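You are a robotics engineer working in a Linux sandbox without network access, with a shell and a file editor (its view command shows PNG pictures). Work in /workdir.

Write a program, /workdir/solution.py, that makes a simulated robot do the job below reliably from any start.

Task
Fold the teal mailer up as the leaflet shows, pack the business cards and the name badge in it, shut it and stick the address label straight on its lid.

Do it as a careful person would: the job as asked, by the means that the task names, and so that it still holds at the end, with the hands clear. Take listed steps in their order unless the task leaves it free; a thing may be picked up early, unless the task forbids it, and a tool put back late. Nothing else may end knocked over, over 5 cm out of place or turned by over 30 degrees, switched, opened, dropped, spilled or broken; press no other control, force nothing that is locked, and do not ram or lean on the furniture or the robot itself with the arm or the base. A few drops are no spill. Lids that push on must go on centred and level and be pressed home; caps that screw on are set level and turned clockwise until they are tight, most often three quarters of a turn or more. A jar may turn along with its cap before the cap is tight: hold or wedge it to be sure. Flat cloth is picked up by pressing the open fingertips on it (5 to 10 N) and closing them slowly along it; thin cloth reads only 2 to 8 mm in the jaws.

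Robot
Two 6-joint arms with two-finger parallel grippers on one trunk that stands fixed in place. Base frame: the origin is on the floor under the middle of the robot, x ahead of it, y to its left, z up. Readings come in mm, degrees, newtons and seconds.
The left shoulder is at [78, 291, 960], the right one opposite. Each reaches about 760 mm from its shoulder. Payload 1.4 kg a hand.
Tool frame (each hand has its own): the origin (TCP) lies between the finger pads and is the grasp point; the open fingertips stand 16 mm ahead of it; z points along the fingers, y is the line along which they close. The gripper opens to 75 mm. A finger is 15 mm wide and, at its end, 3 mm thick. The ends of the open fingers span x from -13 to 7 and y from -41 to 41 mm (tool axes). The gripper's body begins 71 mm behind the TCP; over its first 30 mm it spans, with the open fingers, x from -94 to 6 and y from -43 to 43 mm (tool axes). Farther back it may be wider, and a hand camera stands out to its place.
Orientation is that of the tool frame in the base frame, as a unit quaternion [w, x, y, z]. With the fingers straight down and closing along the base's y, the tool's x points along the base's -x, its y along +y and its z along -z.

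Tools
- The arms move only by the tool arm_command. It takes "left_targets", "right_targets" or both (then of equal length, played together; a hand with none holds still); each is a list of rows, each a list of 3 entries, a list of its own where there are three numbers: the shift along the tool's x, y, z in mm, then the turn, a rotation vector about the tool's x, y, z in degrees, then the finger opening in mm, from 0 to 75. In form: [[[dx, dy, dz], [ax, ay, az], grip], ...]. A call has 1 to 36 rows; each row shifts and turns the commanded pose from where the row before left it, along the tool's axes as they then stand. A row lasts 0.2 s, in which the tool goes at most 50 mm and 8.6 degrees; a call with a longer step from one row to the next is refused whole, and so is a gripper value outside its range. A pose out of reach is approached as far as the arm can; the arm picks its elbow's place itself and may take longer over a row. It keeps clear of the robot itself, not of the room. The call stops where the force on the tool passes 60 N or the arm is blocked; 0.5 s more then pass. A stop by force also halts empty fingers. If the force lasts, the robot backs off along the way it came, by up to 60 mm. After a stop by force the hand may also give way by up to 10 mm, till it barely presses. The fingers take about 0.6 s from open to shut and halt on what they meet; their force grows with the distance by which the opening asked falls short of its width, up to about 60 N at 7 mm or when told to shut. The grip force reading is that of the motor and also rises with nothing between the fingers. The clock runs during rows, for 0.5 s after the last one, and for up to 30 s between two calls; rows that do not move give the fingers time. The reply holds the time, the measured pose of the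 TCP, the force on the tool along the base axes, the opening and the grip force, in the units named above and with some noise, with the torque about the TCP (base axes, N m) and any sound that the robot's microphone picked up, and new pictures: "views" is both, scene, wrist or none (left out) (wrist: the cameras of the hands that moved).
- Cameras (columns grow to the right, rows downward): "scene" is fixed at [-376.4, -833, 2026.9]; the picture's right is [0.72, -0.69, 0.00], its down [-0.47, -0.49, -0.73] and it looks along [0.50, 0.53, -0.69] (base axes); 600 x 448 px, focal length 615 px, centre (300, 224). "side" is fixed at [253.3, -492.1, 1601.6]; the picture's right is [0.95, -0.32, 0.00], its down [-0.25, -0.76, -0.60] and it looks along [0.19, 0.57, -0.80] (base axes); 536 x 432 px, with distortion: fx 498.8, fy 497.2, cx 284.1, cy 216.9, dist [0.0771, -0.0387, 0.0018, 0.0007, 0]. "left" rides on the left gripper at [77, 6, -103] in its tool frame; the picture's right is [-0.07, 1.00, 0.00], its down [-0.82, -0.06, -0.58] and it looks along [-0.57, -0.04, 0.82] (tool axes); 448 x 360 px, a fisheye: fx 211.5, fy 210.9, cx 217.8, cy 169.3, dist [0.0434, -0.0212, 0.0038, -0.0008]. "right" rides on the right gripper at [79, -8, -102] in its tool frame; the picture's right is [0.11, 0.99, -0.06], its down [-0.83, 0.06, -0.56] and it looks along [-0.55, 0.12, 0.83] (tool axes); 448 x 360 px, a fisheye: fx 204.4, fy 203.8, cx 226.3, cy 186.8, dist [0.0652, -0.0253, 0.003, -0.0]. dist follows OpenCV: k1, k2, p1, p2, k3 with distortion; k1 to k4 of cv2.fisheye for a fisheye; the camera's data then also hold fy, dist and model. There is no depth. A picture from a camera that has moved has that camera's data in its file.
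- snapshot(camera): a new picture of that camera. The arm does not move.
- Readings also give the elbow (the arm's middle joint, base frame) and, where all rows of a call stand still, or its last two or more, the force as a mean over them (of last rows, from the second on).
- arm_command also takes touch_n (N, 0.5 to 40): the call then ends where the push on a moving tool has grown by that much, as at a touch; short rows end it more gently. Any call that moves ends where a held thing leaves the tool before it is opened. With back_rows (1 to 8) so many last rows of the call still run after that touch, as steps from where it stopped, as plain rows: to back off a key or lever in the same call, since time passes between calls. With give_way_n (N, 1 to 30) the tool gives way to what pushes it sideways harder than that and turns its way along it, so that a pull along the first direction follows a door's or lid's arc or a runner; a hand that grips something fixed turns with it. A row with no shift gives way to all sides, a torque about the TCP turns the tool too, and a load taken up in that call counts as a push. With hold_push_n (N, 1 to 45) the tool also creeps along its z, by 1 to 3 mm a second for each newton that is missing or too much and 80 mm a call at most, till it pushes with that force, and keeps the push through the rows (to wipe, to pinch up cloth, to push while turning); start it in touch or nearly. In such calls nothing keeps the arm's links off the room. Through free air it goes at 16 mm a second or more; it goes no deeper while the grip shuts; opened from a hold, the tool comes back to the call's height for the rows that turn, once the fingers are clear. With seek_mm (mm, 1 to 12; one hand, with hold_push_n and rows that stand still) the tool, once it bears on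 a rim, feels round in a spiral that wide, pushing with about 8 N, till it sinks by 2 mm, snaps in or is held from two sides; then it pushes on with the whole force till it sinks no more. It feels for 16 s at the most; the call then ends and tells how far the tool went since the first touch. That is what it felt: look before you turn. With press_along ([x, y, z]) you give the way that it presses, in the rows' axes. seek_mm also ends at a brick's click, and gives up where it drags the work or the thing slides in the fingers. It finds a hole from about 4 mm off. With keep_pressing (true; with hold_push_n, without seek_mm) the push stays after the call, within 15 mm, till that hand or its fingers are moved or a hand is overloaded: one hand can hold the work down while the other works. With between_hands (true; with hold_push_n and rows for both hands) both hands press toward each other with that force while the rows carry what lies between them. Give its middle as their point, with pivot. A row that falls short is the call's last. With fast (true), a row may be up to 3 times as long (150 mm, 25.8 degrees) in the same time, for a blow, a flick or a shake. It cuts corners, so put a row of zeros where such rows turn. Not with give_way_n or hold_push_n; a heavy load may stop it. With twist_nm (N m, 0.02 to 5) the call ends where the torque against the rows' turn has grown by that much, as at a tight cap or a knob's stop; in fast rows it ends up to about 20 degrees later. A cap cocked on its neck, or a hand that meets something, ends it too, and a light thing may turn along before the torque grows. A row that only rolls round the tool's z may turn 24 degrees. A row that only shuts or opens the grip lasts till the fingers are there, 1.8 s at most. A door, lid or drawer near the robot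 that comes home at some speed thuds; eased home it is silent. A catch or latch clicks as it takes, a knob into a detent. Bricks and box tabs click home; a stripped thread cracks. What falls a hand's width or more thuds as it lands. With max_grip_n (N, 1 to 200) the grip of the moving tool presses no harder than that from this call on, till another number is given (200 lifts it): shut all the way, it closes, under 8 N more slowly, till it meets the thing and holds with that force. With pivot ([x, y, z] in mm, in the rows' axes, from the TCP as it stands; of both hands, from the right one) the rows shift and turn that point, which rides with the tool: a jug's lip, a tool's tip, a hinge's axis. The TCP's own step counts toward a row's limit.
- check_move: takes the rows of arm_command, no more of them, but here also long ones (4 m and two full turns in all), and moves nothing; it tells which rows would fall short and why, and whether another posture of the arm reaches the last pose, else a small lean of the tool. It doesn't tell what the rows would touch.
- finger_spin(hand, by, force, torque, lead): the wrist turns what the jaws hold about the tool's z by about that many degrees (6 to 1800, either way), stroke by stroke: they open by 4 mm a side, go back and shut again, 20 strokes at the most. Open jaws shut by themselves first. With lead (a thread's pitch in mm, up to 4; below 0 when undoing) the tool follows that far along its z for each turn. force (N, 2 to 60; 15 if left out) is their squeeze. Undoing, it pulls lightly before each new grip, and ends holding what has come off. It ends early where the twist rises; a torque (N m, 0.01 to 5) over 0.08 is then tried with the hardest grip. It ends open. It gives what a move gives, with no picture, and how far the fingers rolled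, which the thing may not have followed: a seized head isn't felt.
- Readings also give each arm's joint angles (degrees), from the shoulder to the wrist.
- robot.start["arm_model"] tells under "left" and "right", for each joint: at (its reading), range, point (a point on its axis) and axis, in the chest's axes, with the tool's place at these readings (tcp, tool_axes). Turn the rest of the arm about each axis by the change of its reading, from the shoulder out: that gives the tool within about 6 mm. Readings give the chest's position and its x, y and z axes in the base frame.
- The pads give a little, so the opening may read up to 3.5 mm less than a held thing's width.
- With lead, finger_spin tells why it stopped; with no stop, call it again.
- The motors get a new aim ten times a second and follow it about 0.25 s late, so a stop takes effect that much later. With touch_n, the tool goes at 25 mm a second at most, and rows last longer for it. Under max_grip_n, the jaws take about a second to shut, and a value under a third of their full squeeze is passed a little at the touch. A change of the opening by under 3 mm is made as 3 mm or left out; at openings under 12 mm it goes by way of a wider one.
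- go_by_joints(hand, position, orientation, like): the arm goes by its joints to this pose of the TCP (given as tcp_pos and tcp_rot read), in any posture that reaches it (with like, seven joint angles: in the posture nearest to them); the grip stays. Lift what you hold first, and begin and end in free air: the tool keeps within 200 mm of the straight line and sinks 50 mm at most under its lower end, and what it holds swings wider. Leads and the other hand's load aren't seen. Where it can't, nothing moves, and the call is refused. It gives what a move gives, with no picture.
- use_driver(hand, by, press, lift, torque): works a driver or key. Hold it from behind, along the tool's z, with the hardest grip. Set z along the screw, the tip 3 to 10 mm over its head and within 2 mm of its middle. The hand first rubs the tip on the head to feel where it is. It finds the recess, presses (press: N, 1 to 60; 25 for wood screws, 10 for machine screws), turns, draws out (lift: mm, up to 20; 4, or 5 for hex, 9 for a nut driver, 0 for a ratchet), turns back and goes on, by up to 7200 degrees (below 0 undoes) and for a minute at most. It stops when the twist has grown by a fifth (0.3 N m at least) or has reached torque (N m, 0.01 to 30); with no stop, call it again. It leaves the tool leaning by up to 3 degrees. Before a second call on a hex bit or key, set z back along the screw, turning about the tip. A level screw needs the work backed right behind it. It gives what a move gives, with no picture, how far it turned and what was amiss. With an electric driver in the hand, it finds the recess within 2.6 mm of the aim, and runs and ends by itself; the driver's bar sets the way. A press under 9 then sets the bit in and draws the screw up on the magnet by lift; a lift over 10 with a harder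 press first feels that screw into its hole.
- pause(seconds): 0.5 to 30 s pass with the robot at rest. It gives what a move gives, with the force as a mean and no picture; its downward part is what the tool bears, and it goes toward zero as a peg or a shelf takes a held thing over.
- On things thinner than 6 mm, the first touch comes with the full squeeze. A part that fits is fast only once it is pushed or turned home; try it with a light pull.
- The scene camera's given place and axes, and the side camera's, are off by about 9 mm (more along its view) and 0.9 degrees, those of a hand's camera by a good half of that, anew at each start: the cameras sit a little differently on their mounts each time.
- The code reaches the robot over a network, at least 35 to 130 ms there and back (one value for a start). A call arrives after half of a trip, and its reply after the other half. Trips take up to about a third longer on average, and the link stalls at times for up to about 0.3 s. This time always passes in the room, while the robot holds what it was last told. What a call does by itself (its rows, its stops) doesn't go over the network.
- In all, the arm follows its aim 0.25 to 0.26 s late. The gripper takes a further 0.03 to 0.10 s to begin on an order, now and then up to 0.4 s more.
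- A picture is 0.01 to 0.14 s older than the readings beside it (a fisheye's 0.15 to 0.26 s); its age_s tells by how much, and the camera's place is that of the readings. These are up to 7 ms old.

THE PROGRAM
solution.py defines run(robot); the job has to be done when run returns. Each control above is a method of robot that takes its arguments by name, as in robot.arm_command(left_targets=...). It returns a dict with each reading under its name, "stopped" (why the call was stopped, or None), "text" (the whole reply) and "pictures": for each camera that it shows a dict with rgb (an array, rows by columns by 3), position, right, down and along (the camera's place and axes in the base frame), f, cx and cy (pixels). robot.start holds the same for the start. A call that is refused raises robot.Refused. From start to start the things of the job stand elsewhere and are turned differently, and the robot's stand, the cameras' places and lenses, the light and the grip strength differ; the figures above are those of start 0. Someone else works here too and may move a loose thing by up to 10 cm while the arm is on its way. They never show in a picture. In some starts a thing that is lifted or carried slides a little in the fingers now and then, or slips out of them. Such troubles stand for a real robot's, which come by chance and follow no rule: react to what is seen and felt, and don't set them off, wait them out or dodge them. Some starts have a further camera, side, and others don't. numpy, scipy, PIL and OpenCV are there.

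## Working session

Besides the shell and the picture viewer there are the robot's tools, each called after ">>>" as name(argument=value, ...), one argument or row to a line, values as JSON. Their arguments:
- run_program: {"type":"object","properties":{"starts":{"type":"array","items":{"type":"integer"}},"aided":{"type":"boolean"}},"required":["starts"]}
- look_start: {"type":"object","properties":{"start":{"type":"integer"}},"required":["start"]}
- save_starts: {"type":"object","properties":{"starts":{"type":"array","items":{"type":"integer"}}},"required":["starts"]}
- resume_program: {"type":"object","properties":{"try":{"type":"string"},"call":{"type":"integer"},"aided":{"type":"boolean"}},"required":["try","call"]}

Start 0 reads:
time_s: 0.0
left_tcp_pos: [294.3, 159.1, 1008.5]
left_tcp_rot: [0.001, 0.001, 1.0, 0.001]
left_force: [0.2, 0.5, 0.6]
left_torque: [0.0, 0.02, 0.01]
left_gripper_width: 75.0
left_gripper_force: 0.1
left_joint angles: [27.0, 8.9, 0.0, 88.5, 82.5, 90.2, 26.9]
left_elbow: [113.9, 272.1, 1221.0]
right_tcp_pos: [265.4, -64.5, 964.6]
right_tcp_rot: [0.0, -0.002, 1.0, -0.001]
right_force: [0.1, 0.3, -0.4]
right_torque: [-0.03, -0.02, 0.01]
right_gripper_width: 75.0
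right_gripper_force: 0.0
right_joint angles: [43.4, 15.7, 0.0, 90.2, 74.2, 90.1, 43.3]
right_elbow: [126.0, -237.0, 1214.1]
chest position: [0.0, -0.0, 959.9]
chest axes: [[1.0, 0.0, 0.0], [0.0, 1.0, 0.0], [0.0, 0.0, 1.0]]
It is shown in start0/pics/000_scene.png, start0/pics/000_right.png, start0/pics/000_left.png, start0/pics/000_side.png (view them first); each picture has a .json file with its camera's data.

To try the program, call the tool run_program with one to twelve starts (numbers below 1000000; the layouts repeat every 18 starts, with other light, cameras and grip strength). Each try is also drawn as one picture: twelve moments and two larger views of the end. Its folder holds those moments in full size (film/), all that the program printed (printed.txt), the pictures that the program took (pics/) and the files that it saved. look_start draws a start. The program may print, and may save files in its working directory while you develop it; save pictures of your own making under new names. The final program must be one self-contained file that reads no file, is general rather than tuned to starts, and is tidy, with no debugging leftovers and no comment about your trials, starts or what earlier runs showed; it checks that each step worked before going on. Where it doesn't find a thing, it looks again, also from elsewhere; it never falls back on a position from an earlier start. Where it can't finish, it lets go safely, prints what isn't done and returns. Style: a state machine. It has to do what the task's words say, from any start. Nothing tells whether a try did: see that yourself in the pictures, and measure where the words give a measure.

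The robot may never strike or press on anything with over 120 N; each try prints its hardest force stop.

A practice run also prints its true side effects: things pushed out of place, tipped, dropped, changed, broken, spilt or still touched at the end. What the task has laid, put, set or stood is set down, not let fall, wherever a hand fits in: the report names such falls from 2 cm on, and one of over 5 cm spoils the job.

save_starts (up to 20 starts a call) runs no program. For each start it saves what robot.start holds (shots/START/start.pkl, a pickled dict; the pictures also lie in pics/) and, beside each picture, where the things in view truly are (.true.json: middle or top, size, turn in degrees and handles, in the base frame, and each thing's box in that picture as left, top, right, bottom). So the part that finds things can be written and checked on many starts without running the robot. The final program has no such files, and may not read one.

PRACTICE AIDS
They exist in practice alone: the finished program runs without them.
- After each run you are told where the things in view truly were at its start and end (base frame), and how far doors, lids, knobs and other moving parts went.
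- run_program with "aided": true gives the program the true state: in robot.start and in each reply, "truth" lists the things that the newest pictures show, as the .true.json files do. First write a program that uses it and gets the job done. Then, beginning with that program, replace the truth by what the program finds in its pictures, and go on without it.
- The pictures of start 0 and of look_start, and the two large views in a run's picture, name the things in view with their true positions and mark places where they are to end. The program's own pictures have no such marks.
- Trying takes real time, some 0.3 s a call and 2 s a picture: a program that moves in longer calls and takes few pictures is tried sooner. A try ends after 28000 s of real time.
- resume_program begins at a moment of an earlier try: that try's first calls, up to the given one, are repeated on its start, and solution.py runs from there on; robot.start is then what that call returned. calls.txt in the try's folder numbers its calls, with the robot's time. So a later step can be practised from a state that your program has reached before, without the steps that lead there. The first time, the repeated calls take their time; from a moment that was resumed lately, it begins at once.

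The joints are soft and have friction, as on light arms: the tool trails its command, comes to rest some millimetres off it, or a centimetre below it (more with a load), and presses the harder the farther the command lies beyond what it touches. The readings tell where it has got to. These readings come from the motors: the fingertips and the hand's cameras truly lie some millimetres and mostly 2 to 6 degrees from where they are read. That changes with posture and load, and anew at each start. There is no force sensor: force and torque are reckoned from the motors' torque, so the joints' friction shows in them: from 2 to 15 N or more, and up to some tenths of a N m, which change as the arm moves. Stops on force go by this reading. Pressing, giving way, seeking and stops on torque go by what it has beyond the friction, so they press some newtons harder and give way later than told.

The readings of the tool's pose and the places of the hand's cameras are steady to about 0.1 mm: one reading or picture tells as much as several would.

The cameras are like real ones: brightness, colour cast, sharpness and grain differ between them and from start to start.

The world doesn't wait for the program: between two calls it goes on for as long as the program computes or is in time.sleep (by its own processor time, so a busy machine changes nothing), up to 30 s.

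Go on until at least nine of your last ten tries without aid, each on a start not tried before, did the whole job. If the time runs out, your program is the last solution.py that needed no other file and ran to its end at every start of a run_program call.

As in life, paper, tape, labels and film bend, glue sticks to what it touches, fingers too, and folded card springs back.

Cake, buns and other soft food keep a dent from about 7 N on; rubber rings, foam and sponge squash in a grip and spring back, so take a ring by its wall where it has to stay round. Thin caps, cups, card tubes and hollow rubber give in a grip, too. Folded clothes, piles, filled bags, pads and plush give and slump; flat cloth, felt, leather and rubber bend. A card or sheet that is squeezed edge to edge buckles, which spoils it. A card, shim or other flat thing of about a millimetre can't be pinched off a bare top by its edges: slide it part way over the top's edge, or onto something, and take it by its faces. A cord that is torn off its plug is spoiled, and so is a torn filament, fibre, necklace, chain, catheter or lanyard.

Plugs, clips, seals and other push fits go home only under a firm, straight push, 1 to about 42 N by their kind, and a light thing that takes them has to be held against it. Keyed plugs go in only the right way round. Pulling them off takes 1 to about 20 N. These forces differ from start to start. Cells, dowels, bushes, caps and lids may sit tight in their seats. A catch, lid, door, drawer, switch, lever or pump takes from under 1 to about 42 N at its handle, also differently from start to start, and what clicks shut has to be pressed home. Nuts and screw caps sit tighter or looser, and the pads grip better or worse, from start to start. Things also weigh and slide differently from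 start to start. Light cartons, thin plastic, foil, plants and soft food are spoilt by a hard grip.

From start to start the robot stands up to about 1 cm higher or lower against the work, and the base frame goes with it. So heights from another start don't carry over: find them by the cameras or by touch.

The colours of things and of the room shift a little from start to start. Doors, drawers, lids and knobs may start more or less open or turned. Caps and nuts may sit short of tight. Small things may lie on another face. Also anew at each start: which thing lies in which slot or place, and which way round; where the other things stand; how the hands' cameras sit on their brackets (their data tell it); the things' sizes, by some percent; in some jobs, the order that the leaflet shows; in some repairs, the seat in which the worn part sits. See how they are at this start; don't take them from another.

```bash
cd /workdir; ls -laR . | head -50; cat start0/pics/*.json; nproc; free -g; python3 -c "import cv2, scipy, numpy; print(cv2.__version__, scipy.__version__, numpy.__version__)"; pip list 2>/dev/null
```

```text
.:
total 16
drwxr-xr-x  4 agent agent 4096 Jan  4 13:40 .
drwxr-xr-x 22 root  root  4096 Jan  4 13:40 ..
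drwxr-xr-x  2 agent agent 4096 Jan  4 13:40 pics
drwxr-xr-x  3 agent agent 4096 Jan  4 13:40 start0

./pics:
total 8
drwxr-xr-x 2 agent agent 4096 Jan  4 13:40 .
drwxr-xr-x 4 agent agent 4096 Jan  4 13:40 ..

./start0:
total 12
drwxr-xr-x 3 agent agent 4096 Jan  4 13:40 .
drwxr-xr-x 4 agent agent 4096 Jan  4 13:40 ..
drwxr-xr-x 2 agent agent 4096 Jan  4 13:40 pics

./start0/pics:
total 1188
drwxr-xr-x 2 agent agent   4096 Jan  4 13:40 .
drwxr-xr-x 3 agent agent   4096 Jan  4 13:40 ..
-rw-r--r-- 1 agent agent    274 Jan  1  1970 000_left.json
-rw-r--r-- 1 agent agent 255880 Jan  1  1970 000_left.png
-rw-r--r-- 1 agent agent    269 Jan  1  1970 000_right.json
-rw-r--r-- 1 agent agent 249264 Jan  1  1970 000_right.png
-rw-r--r-- 1 agent agent    198 Jan  1  1970 000_scene.json
-rw-r--r-- 1 agent agent 355642 Jan  1  1970 000_scene.png
-rw-r--r-- 1 agent agent    273 Jan  1  1970 000_side.json
-rw-r--r-- 1 agent agent 326110 Jan  1  1970 000_side.png
{"position": [216.6, 164.4, 1110.2], "right": [0.0728, 0.9974, 0.0055], "down": [0.8139, -0.0626, 0.5776], "along": [0.5764, -0.0375, -0.8162], "f": 211.5, "cx": 217.8, "cy": 169.3, "fy": 210.9, "dist": [0.0434, -0.0212, 0.0038, -0.0008], "model": "fisheye", "age_s": 0.214}{"position": [187.8, -71.9, 1066.9], "right": [-0.1168, 0.9912, 0.0629], "down": [0.8277, 0.0622, 0.5577], "along": [0.5488, 0.1172, -0.8277], "f": 204.4, "cx": 226.3, "cy": 186.8, "fy": 203.8, "dist": [0.0652, -0.0253, 0.003, -0.0], "model": "fisheye", "age_s": 0.194}{"position": [-376.4, -833.0, 2026.9], "right": [0.7217, -0.6922, 0.0], "down": [-0.4747, -0.4949, -0.7278], "along": [0.5038, 0.5252, -0.6858], "f": 615.4, "cx": 300.0, "cy": 224.0, "age_s": 0.078}{"position": [253.3, -492.1, 1601.6], "right": [0.9486, -0.3166, 0.0], "down": [-0.253, -0.7579, -0.6013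], "along": [0.1904, 0.5704, -0.799], "f": 498.8, "cx": 284.1, "cy": 216.9, "fy": 497.2, "dist": [0.0771, -0.0387, 0.0018, 0.0007, 0], "model": "radial", "age_s": 0.074}2
               total        used        free      shared  buff/cache   available
Mem:               3           0           3           0           0           3
Swap:              0           0           0
4.12.0 1.16.1 2.3.5
```

View /workdir/start0/pics/000_scene.png

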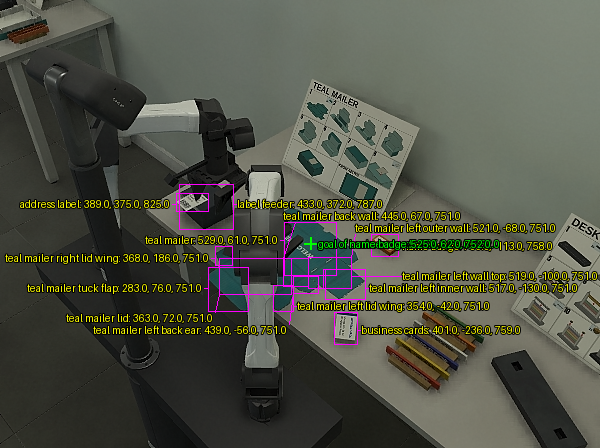

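View /workdir/start0/pics/000_side.png

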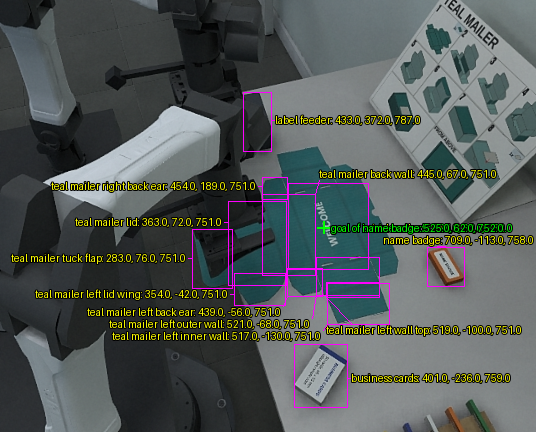

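View /workdir/start0/pics/000_left.png

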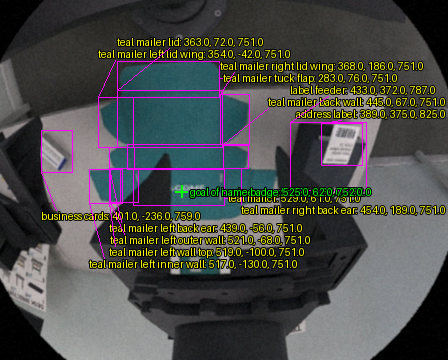

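View /workdir/start0/pics/000_right.png

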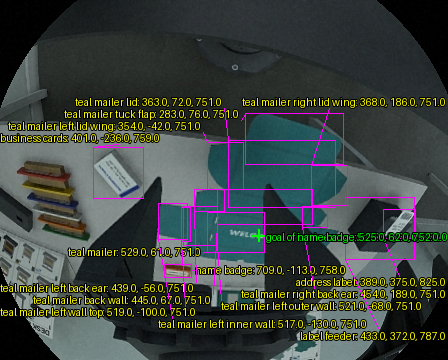

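>>> save_starts(
  starts=[0,1,2,3,4,5,6,7,8,9,10,11,12,13,14,15,16,17],
)

```text
shots/0: start.pkl, pics/000_scene.true.json, pics/000_right.true.json, pics/000_left.true.json, pics/000_side.true.json
shots/1: start.pkl, pics/000_scene.true.json, pics/000_right.true.json, pics/000_left.true.json, pics/000_side.true.json
shots/2: start.pkl, pics/000_scene.true.json, pics/000_right.true.json, pics/000_left.true.json, pics/000_side.true.json
shots/3: start.pkl, pics/000_scene.true.json, pics/000_right.true.json, pics/000_left.true.json, pics/000_side.true.json
shots/4: start.pkl, pics/000_scene.true.json, pics/000_right.true.json, pics/000_left.true.json, pics/000_side.true.json
shots/5: start.pkl, pics/000_scene.true.json, pics/000_right.true.json, pics/000_left.true.json, pics/000_side.true.json
shots/6: start.pkl, pics/000_scene.true.json, pics/000_right.true.json, pics/000_left.true.json, pics/000_side.true.json
shots/7: start.pkl, pics/000_scene.true.json, pics/000_right.true.json, pics/000_left.true.json, pics/000_side.true.json
shots/8: start.pkl, pics/000_scene.true.json, pics/000_right.true.json, pics/000_left.true.json, pics/000_side.true.json
shots/9: start.pkl, pics/000_scene.true.json, pics/000_right.true.json, pics/000_left.true.json, pics/000_side.true.json
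shots/10: start.pkl, pics/000_scene.true.json, pics/000_right.true.json, pics/000_left.true.json, pics/000_side.true.json
shots/11: start.pkl, pics/000_scene.true.json, pics/000_right.true.json, pics/000_left.true.json, pics/000_side.true.json
shots/12: start.pkl, pics/000_scene.true.json, pics/000_right.true.json, pics/000_left.true.json, pics/000_side.true.json
shots/13: start.pkl, pics/000_scene.true.json, pics/000_right.true.json, pics/000_left.true.json, pics/000_side.true.json
shots/14: start.pkl, pics/000_scene.true.json, pics/000_right.true.json, pics/000_left.true.json, pics/000_side.true.json
shots/15: start.pkl, pics/000_scene.true.json, pics/000_right.true.json, pics/000_left.true.json, pics/000_side.true.json
shots/16: start.pkl, pics/000_scene.true.json, pics/000_right.true.json, pics/000_left.true.json, pics/000_side.true.json
shots/17: start.pkl, pics/000_scene.true.json, pics/000_right.true.json, pics/000_left.true.json, pics/000_side.true.json
```

```bash
cd /workdir; ls shots/0 shots/0/pics; for c in scene side left right; do cat shots/0/pics/000_$c.true.json; echo; done; python3 -c "
import pickle
d=pickle.load(open('shots/0/start.pkl','rb'))
for k,v in d.items():
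    if k!='pictures': print(k, v)
"
```

```text
shots/0:
pics
start.pkl

shots/0/pics:
000_left.json
000_left.png
000_left.true.json
000_right.json
000_right.png
000_right.true.json
000_scene.json
000_scene.png
000_scene.true.json
000_side.json
000_side.png
000_side.true.json
{"time_s": 0.0, "things": [{"name": "teal mailer", "centre": [529.0, 61.0, 751.0], "size": [201.0, 110.0, 2.0], "yaw": 86.0, "tilt": 0, "foot_top_z": [750.0, 752.0], "box": [284, 222, 336, 275]}, {"name": "business cards", "centre": [401.0, -236.0, 759.0], "size": [85.0, 53.0, 19.0], "yaw": -143.0, "tilt": 0, "foot_top_z": [750.0, 768.0], "box": [334, 312, 357, 344]}, {"name": "teal mailer inside", "top": [525.0, 62.0, 752.0], "size": [162.0, 84.0], "yaw": 86.0}, {"name": "name badge", "centre": [709.0, -113.0, 758.0], "size": [73.0, 37.0, 15.0], "yaw": -91.0, "tilt": 0, "foot_top_z": [750.0, 765.0], "box": [371, 234, 398, 256]}, {"name": "address label", "centre": [389.0, 375.0, 825.0], "size": [56.0, 78.0, 0.0], "yaw": -94.0, "tilt": 0, "foot_top_z": [825.0, 826.0], "box": [176, 193, 208, 211]}, {"name": "teal mailer left lid wing", "centre": [354.0, -42.0, 751.0], "handles": [[342.0, -62.0, 751.0]], "moves": "turns", "axis": [-1.0, 0.06, 0.0], "pivot": [358.0, -21.0, 751.0], "now": 0.0, "shut_open": [90.0, 0.0], "box": [273, 285, 293, 311]}, {"name": "teal mailer tuck flap", "centre": [283.0, 76.0, 751.0], "handles": [[265.0, 78.0, 751.0]], "moves": "turns", "axis": [0.06, 1.0, 0.0], "pivot": [309.0, 75.0, 751.0], "now": -0.0, "shut_open": [90.0, 0.0], "box": [208, 267, 248, 311]}, {"name": "teal mailer right lid wing", "centre": [368.0, 186.0, 751.0], "handles": [[358.0, 207.0, 751.0]], "moves": "turns", "axis": [1.0, -0.06, 0.0], "pivot": [369.0, 164.0, 751.0], "now": 0.0, "shut_open": [90.0,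 0.0], "box": [215, 246, 232, 265]}, {"name": "teal mailer lid", "centre": [363.0, 72.0, 751.0], "moves": "turns", "axis": [0.06, 1.0, 0.0], "pivot": [416.0, 68.0, 751.0], "now": -0.0, "shut_open": [90.0, 0.0], "box": [219, 258, 291, 294]}, {"name": "teal mailer left back ear", "centre": [439.0, -56.0, 751.0], "handles": [[442.0, -75.0, 751.0]], "moves": "turns", "axis": [-1.0, 0.06, 0.0], "pivot": [439.0, -32.0, 751.0], "now": 0.0, "shut_open": [90.0, 0.0], "box": [293, 276, 318, 293]}, {"name": "teal mailer right back ear", "centre": [454.0, 189.0, 751.0], "handles": [[459.0, 207.0, 751.0]], "moves": "turns", "axis": [1.0, -0.06, 0.0], "pivot": [451.0, 165.0, 751.0], "now": 0.0, "shut_open": [90.0, 0.0]}, {"name": "teal mailer back wall", "centre": [445.0, 67.0, 751.0], "moves": "turns", "axis": [0.06, 1.0, 0.0], "pivot": [474.0, 65.0, 751.0], "now": -0.0, "shut_open": [90.0, 0.0], "box": [283, 258, 308, 286]}, {"name": "teal mailer left outer wall", "centre": [521.0, -68.0, 751.0], "moves": "turns", "axis": [-1.0, 0.06, 0.0], "pivot": [523.0, -39.0, 751.0], "now": -0.0, "shut_open": [90.0, 0.0], "box": [308, 257, 351, 288]}, {"name": "teal mailer left wall top", "centre": [519.0, -100.0, 751.0], "moves": "turns", "axis": [-1.0, 0.06, 0.0], "pivot": [519.0, -97.0, 751.0], "now": 0.0, "shut_open": [90.0, 0.0], "box": [323, 269, 351, 288]}, {"name": "teal mailer left inner wall", "centre": [517.0, -130.0, 751.0], "handles": [[516.0, -151.0, 751.0]], "moves": "turns", "axis": [-1.0, 0.06, 0.0], "pivot": [519.0, -102.0, 751.0], "now": 0.0, "shut_open": [90.0, 0.0], "box": [325, 269, 365, 299]}, {"name": "label feeder", "centre": [433.0, 372.0, 787.0], "size": [120.0, 118.0, 75.0], "yaw": -94.0, "tilt": 0, "foot_top_z": [750.0, 825.0], "box": [179, 184, 233, 229]}]}
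{"time_s": 0.0, "things": [{"name": "teal mailer", "centre": [529.0, 61.0, 751.0], "size": [201.0, 110.0, 2.0], "yaw": 86.0, "tilt": 0, "foot_top_z": [750.0, 752.0], "box": [288, 183, 368, 269]}, {"name": "business cards", "centre": [401.0, -236.0, 759.0], "size": [85.0, 53.0, 19.0], "yaw": -143.0, "tilt": 0, "foot_top_z": [750.0, 768.0], "box": [294, 344, 347, 407]}, {"name": "teal mailer inside", "top": [525.0, 62.0, 752.0], "size": [162.0, 84.0], "yaw": 86.0}, {"name": "name badge", "centre": [709.0, -113.0, 758.0], "size": [73.0, 37.0, 15.0], "yaw": -91.0, "tilt": 0, "foot_top_z": [750.0, 765.0], "box": [427, 247, 464, 286]}, {"name": "address label", "centre": [389.0, 375.0, 825.0], "size": [56.0, 78.0, 0.0], "yaw": -94.0, "tilt": 0, "foot_top_z": [825.0, 826.0]}, {"name": "teal mailer left lid wing", "centre": [354.0, -42.0, 751.0], "handles": [[342.0, -62.0, 751.0]], "moves": "turns", "axis": [-1.0, 0.06, 0.0], "pivot": [358.0, -21.0, 751.0], "now": 0.0, "shut_open": [90.0, 0.0], "box": [234, 273, 285, 305]}, {"name": "teal mailer tuck flap", "centre": [283.0, 76.0, 751.0], "handles": [[265.0, 78.0, 751.0]], "moves": "turns", "axis": [0.06, 1.0, 0.0], "pivot": [309.0, 75.0, 751.0], "now": -0.0, "shut_open": [90.0, 0.0], "box": [192, 229, 232, 288]}, {"name": "teal mailer right lid wing", "centre": [368.0, 186.0, 751.0], "handles": [[358.0, 207.0, 751.0]], "moves": "turns", "axis": [1.0, -0.06, 0.0], "pivot": [369.0, 164.0, 751.0], "now": 0.0, "shut_open": [90.0, 0.0]}, {"name": "teal mailer lid", "centre": [363.0, 72.0, 751.0], "moves": "turns", "axis": [0.06, 1.0, 0.0], "pivot": [416.0, 68.0, 751.0], "now": -0.0, "shut_open": [90.0, 0.0], "box": [228, 201, 286, 285]}, {"name": "teal mailer left back ear", "centre": [439.0, -56.0, 751.0], "handles": [[442.0, -75.0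, 751.0]], "moves": "turns", "axis": [-1.0, 0.06, 0.0], "pivot": [439.0, -32.0, 751.0], "now": 0.0, "shut_open": [90.0, 0.0], "box": [287, 268, 322, 296]}, {"name": "teal mailer right back ear", "centre": [454.0, 189.0, 751.0], "handles": [[459.0, 207.0, 751.0]], "moves": "turns", "axis": [1.0, -0.06, 0.0], "pivot": [451.0, 165.0, 751.0], "now": 0.0, "shut_open": [90.0, 0.0], "box": [262, 177, 287, 199]}, {"name": "teal mailer back wall", "centre": [445.0, 67.0, 751.0], "moves": "turns", "axis": [0.06, 1.0, 0.0], "pivot": [474.0, 65.0, 751.0], "now": -0.0, "shut_open": [90.0, 0.0], "box": [262, 194, 315, 275]}, {"name": "teal mailer left outer wall", "centre": [521.0, -68.0, 751.0], "moves": "turns", "axis": [-1.0, 0.06, 0.0], "pivot": [523.0, -39.0, 751.0], "now": -0.0, "shut_open": [90.0, 0.0], "box": [316, 257, 379, 295]}, {"name": "teal mailer left wall top", "centre": [519.0, -100.0, 751.0], "moves": "turns", "axis": [-1.0, 0.06, 0.0], "pivot": [519.0, -97.0, 751.0], "now": 0.0, "shut_open": [90.0, 0.0], "box": [326, 282, 379, 297]}, {"name": "teal mailer left inner wall", "centre": [517.0, -130.0, 751.0], "handles": [[516.0, -151.0, 751.0]], "moves": "turns", "axis": [-1.0, 0.06, 0.0], "pivot": [519.0, -102.0, 751.0], "now": 0.0, "shut_open": [90.0, 0.0], "box": [327, 283, 389, 324]}, {"name": "label feeder", "centre": [433.0, 372.0, 787.0], "size": [120.0, 118.0, 75.0], "yaw": -94.0, "tilt": 0, "foot_top_z": [750.0, 825.0], "box": [243, 92, 271, 151]}]}
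{"time_s": 0.0, "things": [{"name": "teal mailer", "centre": [529.0, 61.0, 751.0], "size": [201.0, 110.0, 2.0], "yaw": 86.0, "tilt": 0, "foot_top_z": [750.0, 752.0], "box": [133, 168, 224, 205]}, {"name": "business cards", "centre": [401.0, -236.0, 759.0], "size": [85.0, 53.0, 19.0], "yaw": -143.0, "tilt": 0, "foot_top_z": [750.0, 768.0], "box": [41, 130, 72, 172]}, {"name": "teal mailer inside", "top": [525.0, 62.0, 752.0], "size": [162.0, 84.0], "yaw": 86.0}, {"name": "name badge", "centre": [709.0, -113.0, 758.0], "size": [73.0, 37.0, 15.0], "yaw": -91.0, "tilt": 0, "foot_top_z": [750.0, 765.0]}, {"name": "address label", "centre": [389.0, 375.0, 825.0], "size": [56.0, 78.0, 0.0], "yaw": -94.0, "tilt": 0, "foot_top_z": [825.0, 826.0], "box": [321, 123, 362, 165]}, {"name": "teal mailer left lid wing", "centre": [354.0, -42.0, 751.0], "handles": [[342.0, -62.0, 751.0]], "moves": "turns", "axis": [-1.0, 0.06, 0.0], "pivot": [358.0, -21.0, 751.0], "now": 0.0, "shut_open": [90.0, 0.0], "box": [98, 97, 133, 147]}, {"name": "teal mailer tuck flap", "centre": [283.0, 76.0, 751.0], "handles": [[265.0, 78.0, 751.0]], "moves": "turns", "axis": [0.06, 1.0, 0.0], "pivot": [309.0, 75.0, 751.0], "now": -0.0, "shut_open": [90.0, 0.0], "box": [117, 61, 219, 97]}, {"name": "teal mailer right lid wing", "centre": [368.0, 186.0, 751.0], "handles": [[358.0, 207.0, 751.0]], "moves": "turns", "axis": [1.0, -0.06, 0.0], "pivot": [369.0, 164.0, 751.0], "now": 0.0, "shut_open": [90.0, 0.0], "box": [220, 94, 249, 144]}, {"name": "teal mailer lid", "centre": [363.0, 72.0, 751.0], "moves": "turns", "axis": [0.06, 1.0, 0.0], "pivot": [416.0, 68.0, 751.0], "now": -0.0, "shut_open": [90.0, 0.0], "box": [117, 90, 222, 147]}, {"name": "teal mailer left back ear", "centre": [439.0, -56.0, 751.0], "handles":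 [[442.0, -75.0, 751.0]], "moves": "turns", "axis": [-1.0, 0.06, 0.0], "pivot": [439.0, -32.0, 751.0], "now": 0.0, "shut_open": [90.0, 0.0], "box": [109, 147, 134, 168]}, {"name": "teal mailer right back ear", "centre": [454.0, 189.0, 751.0], "handles": [[459.0, 207.0, 751.0]], "moves": "turns", "axis": [1.0, -0.06, 0.0], "pivot": [451.0, 165.0, 751.0], "now": 0.0, "shut_open": [90.0, 0.0], "box": [223, 145, 248, 168]}, {"name": "teal mailer back wall", "centre": [445.0, 67.0, 751.0], "moves": "turns", "axis": [0.06, 1.0, 0.0], "pivot": [474.0, 65.0, 751.0], "now": -0.0, "shut_open": [90.0, 0.0], "box": [127, 144, 223, 169]}, {"name": "teal mailer left outer wall", "centre": [521.0, -68.0, 751.0], "moves": "turns", "axis": [-1.0, 0.06, 0.0], "pivot": [523.0, -39.0, 751.0], "now": -0.0, "shut_open": [90.0, 0.0], "box": [110, 168, 138, 202]}, {"name": "teal mailer left wall top", "centre": [519.0, -100.0, 751.0], "moves": "turns", "axis": [-1.0, 0.06, 0.0], "pivot": [519.0, -97.0, 751.0], "now": 0.0, "shut_open": [90.0, 0.0], "box": [109, 169, 122, 203]}, {"name": "teal mailer left inner wall", "centre": [517.0, -130.0, 751.0], "handles": [[516.0, -151.0, 751.0]], "moves": "turns", "axis": [-1.0, 0.06, 0.0], "pivot": [519.0, -102.0, 751.0], "now": 0.0, "shut_open": [90.0, 0.0], "box": [89, 169, 120, 203]}, {"name": "label feeder", "centre": [433.0, 372.0, 787.0], "size": [120.0, 118.0, 75.0], "yaw": -94.0, "tilt": 0, "foot_top_z": [750.0, 825.0], "box": [290, 122, 366, 190]}]}
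{"time_s": 0.0, "things": [{"name": "teal mailer", "centre": [529.0, 61.0, 751.0], "size": [201.0, 110.0, 2.0], "yaw": 86.0, "tilt": 0, "foot_top_z": [750.0, 752.0], "box": [207, 212, 264, 252]}, {"name": "business cards", "centre": [401.0, -236.0, 759.0], "size": [85.0, 53.0, 19.0], "yaw": -143.0, "tilt": 0, "foot_top_z": [750.0, 768.0], "box": [93, 147, 143, 198]}, {"name": "teal mailer inside", "top": [525.0, 62.0, 752.0], "size": [162.0, 84.0], "yaw": 86.0}, {"name": "name badge", "centre": [709.0, -113.0, 758.0], "size": [73.0, 37.0, 15.0], "yaw": -91.0, "tilt": 0, "foot_top_z": [750.0, 765.0], "box": [164, 264, 191, 277]}, {"name": "address label", "centre": [389.0, 375.0, 825.0], "size": [56.0, 78.0, 0.0], "yaw": -94.0, "tilt": 0, "foot_top_z": [825.0, 826.0], "box": [383, 209, 415, 238]}, {"name": "teal mailer left lid wing", "centre": [354.0, -42.0, 751.0], "handles": [[342.0, -62.0, 751.0]], "moves": "turns", "axis": [-1.0, 0.06, 0.0], "pivot": [358.0, -21.0, 751.0], "now": 0.0, "shut_open": [90.0, 0.0], "box": [207, 142, 243, 189]}, {"name": "teal mailer tuck flap", "centre": [283.0, 76.0, 751.0], "handles": [[265.0, 78.0, 751.0]], "moves": "turns", "axis": [0.06, 1.0, 0.0], "pivot": [309.0, 75.0, 751.0], "now": -0.0, "shut_open": [90.0, 0.0], "box": [245, 113, 343, 164]}, {"name": "teal mailer right lid wing", "centre": [368.0, 186.0, 751.0], "handles": [[358.0, 207.0, 751.0]], "moves": "turns", "axis": [1.0, -0.06, 0.0], "pivot": [369.0, 164.0, 751.0], "now": 0.0, "shut_open": [90.0, 0.0], "box": [311, 165, 347, 205]}, {"name": "teal mailer lid", "centre": [363.0, 72.0, 751.0], "moves": "turns", "axis": [0.06, 1.0, 0.0], "pivot": [416.0, 68.0, 751.0], "now": -0.0, "shut_open": [90.0, 0.0], "box": [228, 140, 335, 207]}, {"name": "teal mailer left back ear", "centre":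 [439.0, -56.0, 751.0], "handles": [[442.0, -75.0, 751.0]], "moves": "turns", "axis": [-1.0, 0.06, 0.0], "pivot": [439.0, -32.0, 751.0], "now": 0.0, "shut_open": [90.0, 0.0], "box": [194, 189, 224, 211]}, {"name": "teal mailer right back ear", "centre": [454.0, 189.0, 751.0], "handles": [[459.0, 207.0, 751.0]], "moves": "turns", "axis": [1.0, -0.06, 0.0], "pivot": [451.0, 165.0, 751.0], "now": 0.0, "shut_open": [90.0, 0.0], "box": [302, 206, 327, 227]}, {"name": "teal mailer back wall", "centre": [445.0, 67.0, 751.0], "moves": "turns", "axis": [0.06, 1.0, 0.0], "pivot": [474.0, 65.0, 751.0], "now": -0.0, "shut_open": [90.0, 0.0], "box": [217, 189, 312, 224]}, {"name": "teal mailer left outer wall", "centre": [521.0, -68.0, 751.0], "moves": "turns", "axis": [-1.0, 0.06, 0.0], "pivot": [523.0, -39.0, 751.0], "now": -0.0, "shut_open": [90.0, 0.0], "box": [183, 206, 217, 245]}, {"name": "teal mailer left wall top", "centre": [519.0, -100.0, 751.0], "moves": "turns", "axis": [-1.0, 0.06, 0.0], "pivot": [519.0, -97.0, 751.0], "now": 0.0, "shut_open": [90.0, 0.0], "box": [181, 207, 190, 241]}, {"name": "teal mailer left inner wall", "centre": [517.0, -130.0, 751.0], "handles": [[516.0, -151.0, 751.0]], "moves": "turns", "axis": [-1.0, 0.06, 0.0], "pivot": [519.0, -102.0, 751.0], "now": 0.0, "shut_open": [90.0, 0.0], "box": [158, 203, 187, 239]}, {"name": "label feeder", "centre": [433.0, 372.0, 787.0], "size": [120.0, 118.0, 75.0], "yaw": -94.0, "tilt": 0, "foot_top_z": [750.0, 825.0], "box": [345, 197, 414, 259]}]}
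stopped None
text time_s: 0.0
left_tcp_pos: [294.3, 159.1, 1008.5]
left_tcp_rot: [0.001, 0.001, 1.0, 0.001]
left_force: [0.2, 0.5, 0.6]
left_torque: [0.0, 0.02, 0.01]
left_gripper_width: 75.0
left_gripper_force: 0.1
left_joint angles: [27.0, 8.9, 0.0, 88.5, 82.5, 90.2, 26.9]
left_elbow: [113.9, 272.1, 1221.0]
right_tcp_pos: [265.4, -64.5, 964.6]
right_tcp_rot: [0.0, -0.002, 1.0, -0.001]
right_force: [0.1, 0.3, -0.4]
right_torque: [-0.03, -0.02, 0.01]
right_gripper_width: 75.0
right_gripper_force: 0.0
right_joint angles: [43.4, 15.7, 0.0, 90.2, 74.2, 90.1, 43.3]
right_elbow: [126.0, -237.0, 1214.1]
chest position: [0.0, -0.0, 959.9]
chest axes: [[1.0, 0.0, 0.0], [0.0, 1.0, 0.0], [0.0, 0.0, 1.0]]
time_s 0.0
left_tcp_pos [294.3, 159.1, 1008.5]
left_tcp_rot [0.001, 0.001, 1.0, 0.001]
left_force [0.2, 0.5, 0.6]
left_torque [0.0, 0.02, 0.01]
left_gripper_width 75.0
left_gripper_force 0.1
left_joint angles [27.0, 8.9, 0.0, 88.5, 82.5, 90.2, 26.9]
left_elbow [113.9, 272.1, 1221.0]
right_tcp_pos [265.4, -64.5, 964.6]
right_tcp_rot [0.0, -0.002, 1.0, -0.001]
right_force [0.1, 0.3, -0.4]
right_torque [-0.03, -0.02, 0.01]
right_gripper_width 75.0
right_gripper_force 0.0
right_joint angles [43.4, 15.7, 0.0, 90.2, 74.2, 90.1, 43.3]
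right_elbow [126.0, -237.0, 1214.1]
chest position [0.0, -0.0, 959.9]
chest axes [[1.0, 0.0, 0.0], [0.0, 1.0, 0.0], [0.0, 0.0, 1.0]]
arm_model {'left': {'at': [26.96, 8.95, 0.0, 88.45, 82.53, 90.17, 26.87], 'range': [[-148.0, 173.0], [-88.0, 118.0], [0.0, 0.0], [2.0, 175.0], [-88.0, 88.0], [2.0, 178.0], [-118.0, 118.0]], 'point': [[60.0, 300.0, -40.9], [77.8, 290.9, 0.0], [77.8, 290.9, 0.0], [114.4, 272.3, 260.8], [337.8, 158.6, 288.7], [373.1, 140.7, 214.8], [338.0, 158.7, 179.4]], 'axis': [[0.0, 0.0, -1.0], [0.4534, 0.8913, 0.0], [0.0, 0.0, 0.0], [0.4534, 0.8913, 0.0], [0.4534, 0.8913, 0.0], [0.8913, -0.4534, 0.0012], [-0.0025, -0.0022, 1.0]], 'slides': [False, False, False, False, False, False, False], 'tcp': [294.3, 159.0, 48.3], 'tool_axes': [[-1.0, 0.0016, -0.0025], [0.0016, 1.0, 0.0022], [0.0025, 0.0022, -1.0]]}, 'right': {'at': [43.44, 15.72, 0.0, 90.17, 74.2, 90.1, 43.28], 'range': [[-148.0, 173.0], [-88.0, 118.0], [0.0, 0.0], [2.0, 175.0], [-88.0, 88.0], [2.0, 178.0], [-118.0, 118.0]], 'point': [[60.0, -300.0, -40.9], [74.5, -286.2, 0.0], [74.5, -286.2, 0.0], [126.4, -237.0, 254.1], [309.5, -63.7, 244.8], [338.1, -36.7, 170.7], [309.4, -63.9, 135.5]], 'axis': [[0.0, 0.0, 1.0], [-0.6876, 0.7261, 0.0], [0.0, 0.0, 0.0], [-0.6876, 0.7261, 0.0], [-0.6876, 0.7261, 0.0], [-0.7261, -0.6876, 0.0015], [0.0001, -0.0023, -1.0]], 'slides': [False, False, False, False, False, False, False], 'tcp': [265.4, -64.3, 4.5], 'tool_axes': [[-1.0, -0.0028, -0.0001], [-0.0028, 1.0, -0.0023], [0.0001, -0.0023, -1.0]]}}
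```

```bash
cd /workdir; mkdir -p w; cat > w/ls.py <<'E'
import json,glob,pickle
for s in range(18):
    T={}
    for f in glob.glob(f'shots/{s}/pics/*.true.json'):
        for t in json.load(open(f))['things']: T[t['name']]=t
    d=pickle.load(open(f'shots/{s}/start.pkl','rb'))
    print(s, list(d['pictures']), d['pictures']['scene']['position'], d['pictures'].get('side',{}).get('position'), d['left_tcp_pos'], d['right_tcp_pos'])
    for n in ['teal mailer','business cards','name badge','address label','label feeder']:
        if n in T: print('   ',n,T[n]['centre'],T[n]['size'],T[n]['yaw'],T[n]['foot_top_z'])
    print('    ',[n for n in T if n not in ['teal mailer','business cards','name badge','address label','label feeder'] and not n.startswith('teal')], len(T))
E
python3 w/ls.py
python3 -c "
from PIL import Image
im=Image.open('shots/0/pics/000_scene.png').crop((270,70,430,220)).resize((1120,1050),Image.LANCZOS); im.save('w/a.png')
ims=[Image.open(f'shots/{s}/pics/000_scene.png') for s in range(9)]
W=Image.new('RGB',(1800,1344))
for i,m in enumerate(ims): W.paste(m,((i%3)*600,(i//3)*448))
W.save('w/b.png')
ims=[Image.open(f'shots/{s}/pics/000_side.png') for s in range(9)]
W=Image.new('RGB',(1800,1344))
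for i,m in enumerate(ims): W.paste(m,((i%3)*600,(i//3)*448))
W.save('w/c.png')
"
```

```text
0 ['scene', 'right', 'left', 'side'] [-376.4 -833.  2026.9] [ 253.3 -492.1 1601.6] [294.3, 159.1, 1008.5] [265.4, -64.5, 964.6]
    teal mailer [529.0, 61.0, 751.0] [201.0, 110.0, 2.0] 86.0 [750.0, 752.0]
    business cards [401.0, -236.0, 759.0] [85.0, 53.0, 19.0] -143.0 [750.0, 768.0]
    name badge [709.0, -113.0, 758.0] [73.0, 37.0, 15.0] -91.0 [750.0, 765.0]
    address label [389.0, 375.0, 825.0] [56.0, 78.0, 0.0] -94.0 [825.0, 826.0]
    label feeder [433.0, 372.0, 787.0] [120.0, 118.0, 75.0] -94.0 [750.0, 825.0]
     [] 16
1 ['scene', 'right', 'left', 'side'] [  37.6  833.3 1647.6] [ 714.3  740.4 1815.2] [256.1, 91.9, 1010.6] [335.6, -207.4, 967.3]
    teal mailer [407.0, -38.0, 754.0] [201.0, 110.0, 2.0] -111.0 [753.0, 755.0]
    business cards [647.0, -264.0, 762.0] [92.0, 57.0, 19.0] 76.0 [753.0, 772.0]
    name badge [434.0, -304.0, 761.0] [74.0, 37.0, 17.0] 25.0 [753.0, 769.0]
    address label [601.0, 254.0, 828.0] [56.0, 78.0, 0.0] -121.0 [827.0, 828.0]
     [] 16
2 ['scene', 'right', 'left', 'side'] [ 401.2 -948.5 1602.1] [-237.8  873.7 1602.1] [313.9, 236.2, 998.1] [323.4, -77.7, 957.8]
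    teal mailer [524.0, 172.0, 745.0] [201.0, 110.0, 2.0] 109.0 [744.0, 746.0]
    business cards [495.0, -233.0, 752.0] [91.0, 57.0, 18.0] -18.0 [744.0, 761.0]
    name badge [444.0, -78.0, 752.0] [68.0, 34.0, 17.0] 55.0 [744.0, 761.0]
    address label [407.0, 435.0, 819.0] [56.0, 78.0, 0.0] -75.0 [818.0, 820.0]
    label feeder [450.0, 446.0, 781.0] [120.0, 118.0, 75.0] -75.0 [744.0, 819.0]
     [] 16
3 ['scene', 'right', 'left', 'side'] [ 372.9 -797.7 1727.5] [-214.8  845.4 1653.4] [287.2, 168.9, 1020.1] [268.2, -45.2, 967.1]
    teal mailer [485.0, 89.0, 753.0] [201.0, 110.0, 2.0] -2.0 [752.0, 754.0]
    business cards [444.0, -182.0, 761.0] [86.0, 53.0, 17.0] 105.0 [752.0, 770.0]
    name badge [704.0, -82.0, 760.0] [68.0, 34.0, 16.0] 123.0 [752.0, 768.0]
    address label [441.0, 427.0, 828.0] [56.0, 78.0, 0.0] -68.0 [827.0, 828.0]
     [] 16
4 ['scene', 'right', 'left', 'side'] [ 363.5  606.5 1546.3] [ 393.  -623.  1623.7] [297.0, 151.5, 990.0] [270.5, -455.4, 1005.4]
    teal mailer [520.0, 123.0, 744.0] [201.0, 110.0, 2.0] 138.0 [743.0, 745.0]
    business cards [620.0, -277.0, 753.0] [97.0, 60.0, 19.0] 52.0 [743.0, 762.0]
    name badge [436.0, -241.0, 751.0] [75.0, 37.0, 15.0] -79.0 [743.0, 759.0]
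    address label [640.0, 306.0, 818.0] [56.0, 78.0, 0.0] -50.0 [818.0, 819.0]
     ['name slat'] 16
5 ['scene', 'right', 'left', 'side'] [ 598.9  727.9 1536.2] [ -36.2  760.1 1867.6] [273.1, 447.5, 1000.4] [308.6, -125.7, 967.7]
    teal mailer [428.0, 38.0, 754.0] [201.0, 110.0, 2.0] -95.0 [753.0, 755.0]
    business cards [471.0, -292.0, 762.0] [87.0, 54.0, 17.0] 172.0 [753.0, 770.0]
    name badge [328.0, -326.0, 761.0] [67.0, 33.0, 16.0] 157.0 [753.0, 769.0]
    address label [622.0, 307.0, 828.0] [56.0, 78.0, 0.0] -91.0 [828.0, 829.0]
     [] 16
6 ['scene', 'right', 'left', 'side'] [ 371.9  718.1 1371.2] [  -5.  -674.8 1370.7] [270.3, 38.4, 972.6] [307.2, -246.7, 997.8]
    teal mailer [439.0, -60.0, 758.0] [201.0, 110.0, 2.0] -130.0 [757.0, 759.0]
    business cards [591.0, -393.0, 766.0] [94.0, 59.0, 18.0] -166.0 [757.0, 775.0]
    name badge [403.0, -350.0, 765.0] [71.0, 36.0, 17.0] 94.0 [757.0, 773.0]
    address label [585.0, 241.0, 832.0] [56.0, 78.0, 0.0] -94.0 [831.0, 833.0]
     [] 16
7 ['scene', 'right', 'left', 'side'] [  -4.7  863.5 1655.6] [ 460.1 -802.2 1506.2] [263.0, 76.5, 1001.5] [249.6, -478.3, 972.2]
    teal mailer [468.0, 7.0, 760.0] [201.0, 110.0, 2.0] -81.0 [759.0, 761.0]
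    business cards [363.0, -247.0, 768.0] [95.0, 59.0, 17.0] -74.0 [759.0, 776.0]
    name badge [630.0, -266.0, 768.0] [77.0, 38.0, 17.0] -122.0 [759.0, 776.0]
    address label [525.0, 267.0, 835.0] [56.0, 78.0, 0.0] -57.0 [834.0, 835.0]
     ['name slat', 'slat holder'] 13
8 ['scene', 'right', 'left', 'side'] [ 254.2  830.2 1378.5] [-438.  1202.8 1737.3] [279.4, 180.1, 1004.2] [288.3, -417.5, 969.4]
    teal mailer [408.0, 144.0, 758.0] [201.0, 110.0, 2.0] -35.0 [757.0, 759.0]
    business cards [542.0, -74.0, 765.0] [85.0, 53.0, 17.0] 25.0 [757.0, 774.0]
    name badge [529.0, -214.0, 765.0] [75.0, 38.0, 16.0] -134.0 [757.0, 773.0]
    address label [547.0, 438.0, 832.0] [56.0, 78.0, 0.0] -69.0 [831.0, 832.0]
     ['name slat'] 14
9 ['scene', 'right', 'left', 'side'] [ 213.8  775.9 1460.5] [ 509.1 -757.1 1461.5] [293.0, 161.4, 1018.9] [283.2, -430.6, 986.7]
    teal mailer [445.0, 104.0, 743.0] [201.0, 110.0, 2.0] -92.0 [742.0, 744.0]
    business cards [576.0, -151.0, 751.0] [83.0, 52.0, 18.0] 20.0 [742.0, 760.0]
    name badge [704.0, -105.0, 750.0] [74.0, 37.0, 15.0] -92.0 [742.0, 757.0]
    address label [589.0, 427.0, 818.0] [56.0, 78.0, 0.0] -109.0 [817.0, 818.0]
     ['name slat'] 16
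10 ['scene', 'right', 'left', 'side'] [ 174.2  609.9 1652.5] [ 731.7 -617.7 1418. ] [295.5, 157.4, 1018.6] [268.7, -42.8, 973.8]
    teal mailer [409.0, 124.0, 760.0] [201.0, 110.0, 2.0] -37.0 [759.0, 761.0]
    business cards [565.0, -170.0, 769.0] [92.0, 57.0, 19.0] 87.0 [759.0, 778.0]
    name badge [459.0, -226.0, 767.0] [73.0, 36.0, 15.0] -128.0 [759.0, 774.0]
    address label [327.0, 411.0, 835.0] [56.0, 78.0, 0.0] -78.0 [834.0, 835.0]
     [] 16
11 ['scene', 'right', 'left', 'side'] [-203.2 -667.5 2259.6] [  23.5  999.6 2140.2] [303.4, 137.9, 1013.5] [339.0, -201.3, 969.8]
    teal mailer [403.0, 37.0, 756.0] [201.0, 110.0, 2.0] -106.0 [755.0, 757.0]
    business cards [391.0, -313.0, 764.0] [90.0, 56.0, 17.0] -107.0 [755.0, 772.0]
    name badge [592.0, -224.0, 763.0] [75.0, 38.0, 15.0] -152.0 [755.0, 771.0]
    address label [528.0, 324.0, 831.0] [56.0, 78.0, 0.0] -118.0 [830.0, 831.0]
     [] 16
12 ['scene', 'right', 'left', 'side'] [ 399.2  649.1 1371.9] [  91.3 -496.7 1629.5] [266.8, 54.4, 1007.6] [241.2, -486.9, 970.4]
    teal mailer [423.0, -19.0, 758.0] [201.0, 110.0, 2.0] -85.0 [757.0, 759.0]
    business cards [555.0, -256.0, 767.0] [94.0, 58.0, 18.0] -146.0 [757.0, 776.0]
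    name badge [410.0, -282.0, 765.0] [70.0, 35.0, 16.0] 55.0 [757.0, 774.0]
    address label [616.0, 239.0, 833.0] [56.0, 78.0, 0.0] -124.0 [832.0, 833.0]
     ['name slat', 'slat holder'] 12
13 ['scene', 'right', 'left', 'side'] [ 271.2 -614.8 1652.9] [ -39.6  365.4 1653.5] [281.5, 434.7, 962.7] [238.9, -490.2, 1000.1]
    teal mailer [425.0, 39.0, 751.0] [201.0, 110.0, 2.0] 134.0 [750.0, 752.0]
    business cards [621.0, -413.0, 759.0] [84.0, 52.0, 17.0] 14.0 [750.0, 767.0]
    name badge [422.0, -337.0, 758.0] [71.0, 35.0, 15.0] -51.0 [750.0, 765.0]
    address label [456.0, 261.0, 825.0] [56.0, 78.0, 0.0] -99.0 [825.0, 826.0]
    label feeder [500.0, 254.0, 788.0] [120.0, 118.0, 75.0] -99.0 [750.0, 825.0]
     ['name slat', 'slat holder'] 12
14 ['scene', 'right', 'left', 'side'] [ 409.3 -618.9 1440.6] [  -7.5  677.7 1440.6] [298.1, 153.0, 1017.0] [267.5, -54.8, 969.8]
    teal mailer [430.0, 113.0, 756.0] [201.0, 110.0, 2.0] -64.0 [755.0, 757.0]
    business cards [660.0, -127.0, 764.0] [84.0, 52.0, 17.0] -126.0 [755.0, 772.0]
    name badge [467.0, -203.0, 764.0] [76.0, 38.0, 17.0] 119.0 [755.0, 772.0]
    address label [569.0, 459.0, 831.0] [56.0, 78.0, 0.0] -102.0 [830.0, 831.0]
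     [] 16
15 ['scene', 'right', 'left', 'side'] [ 446.8  624.2 1389.9] [ -72.4 1184.  1776.9] [268.8, 43.2, 1003.0] [255.8, -588.8, 958.6]
    teal mailer [376.0, -91.0, 743.0] [201.0, 110.0, 2.0] -120.0 [742.0, 744.0]
    business cards [537.0, -317.0, 752.0] [88.0, 55.0, 17.0] 100.0 [742.0, 762.0]
    name badge [382.0, -400.0, 750.0] [73.0, 36.0, 16.0] 74.0 [742.0, 758.0]
    address label [638.0, 219.0, 818.0] [56.0, 78.0, 0.0] -99.0 [817.0, 818.0]
     ['name slat', 'slat holder'] 11
16 ['scene', 'right', 'left', 'side'] [ 186.8  508.5 1524.3] [ 841.7  332.7 1580.6] [272.0, 3.3, 964.3] [321.3, -274.5, 962.7]
    teal mailer [382.0, -102.0, 749.0] [201.0, 110.0, 2.0] -94.0 [748.0, 750.0]
    business cards [408.0, -388.0, 757.0] [88.0, 55.0, 18.0] -72.0 [748.0, 766.0]
    name badge [514.0, -302.0, 756.0] [72.0, 36.0, 15.0] -98.0 [748.0, 763.0]
    address label [452.0, 235.0, 823.0] [56.0, 78.0, 0.0] -63.0 [823.0, 824.0]
     [] 16
17 ['scene', 'right', 'left', 'side'] [ 377.3  215.  1647.1] [ 220.9 -723.  1647.6] [274.0, -9.3, 963.2] [186.2, -624.8, 962.5]
    teal mailer [468.0, -237.0, 748.0] [201.0, 110.0, 2.0] -114.0 [747.0, 749.0]
    business cards [374.0, -532.0, 756.0] [95.0, 59.0, 19.0] 155.0 [747.0, 766.0]
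    name badge [618.0, -514.0, 755.0] [77.0, 39.0, 17.0] 102.0 [747.0, 763.0]
    address label [693.0, 33.0, 822.0] [56.0, 78.0, 0.0] -90.0 [821.0, 823.0]
     ['name slat', 'slat holder'] 13
```

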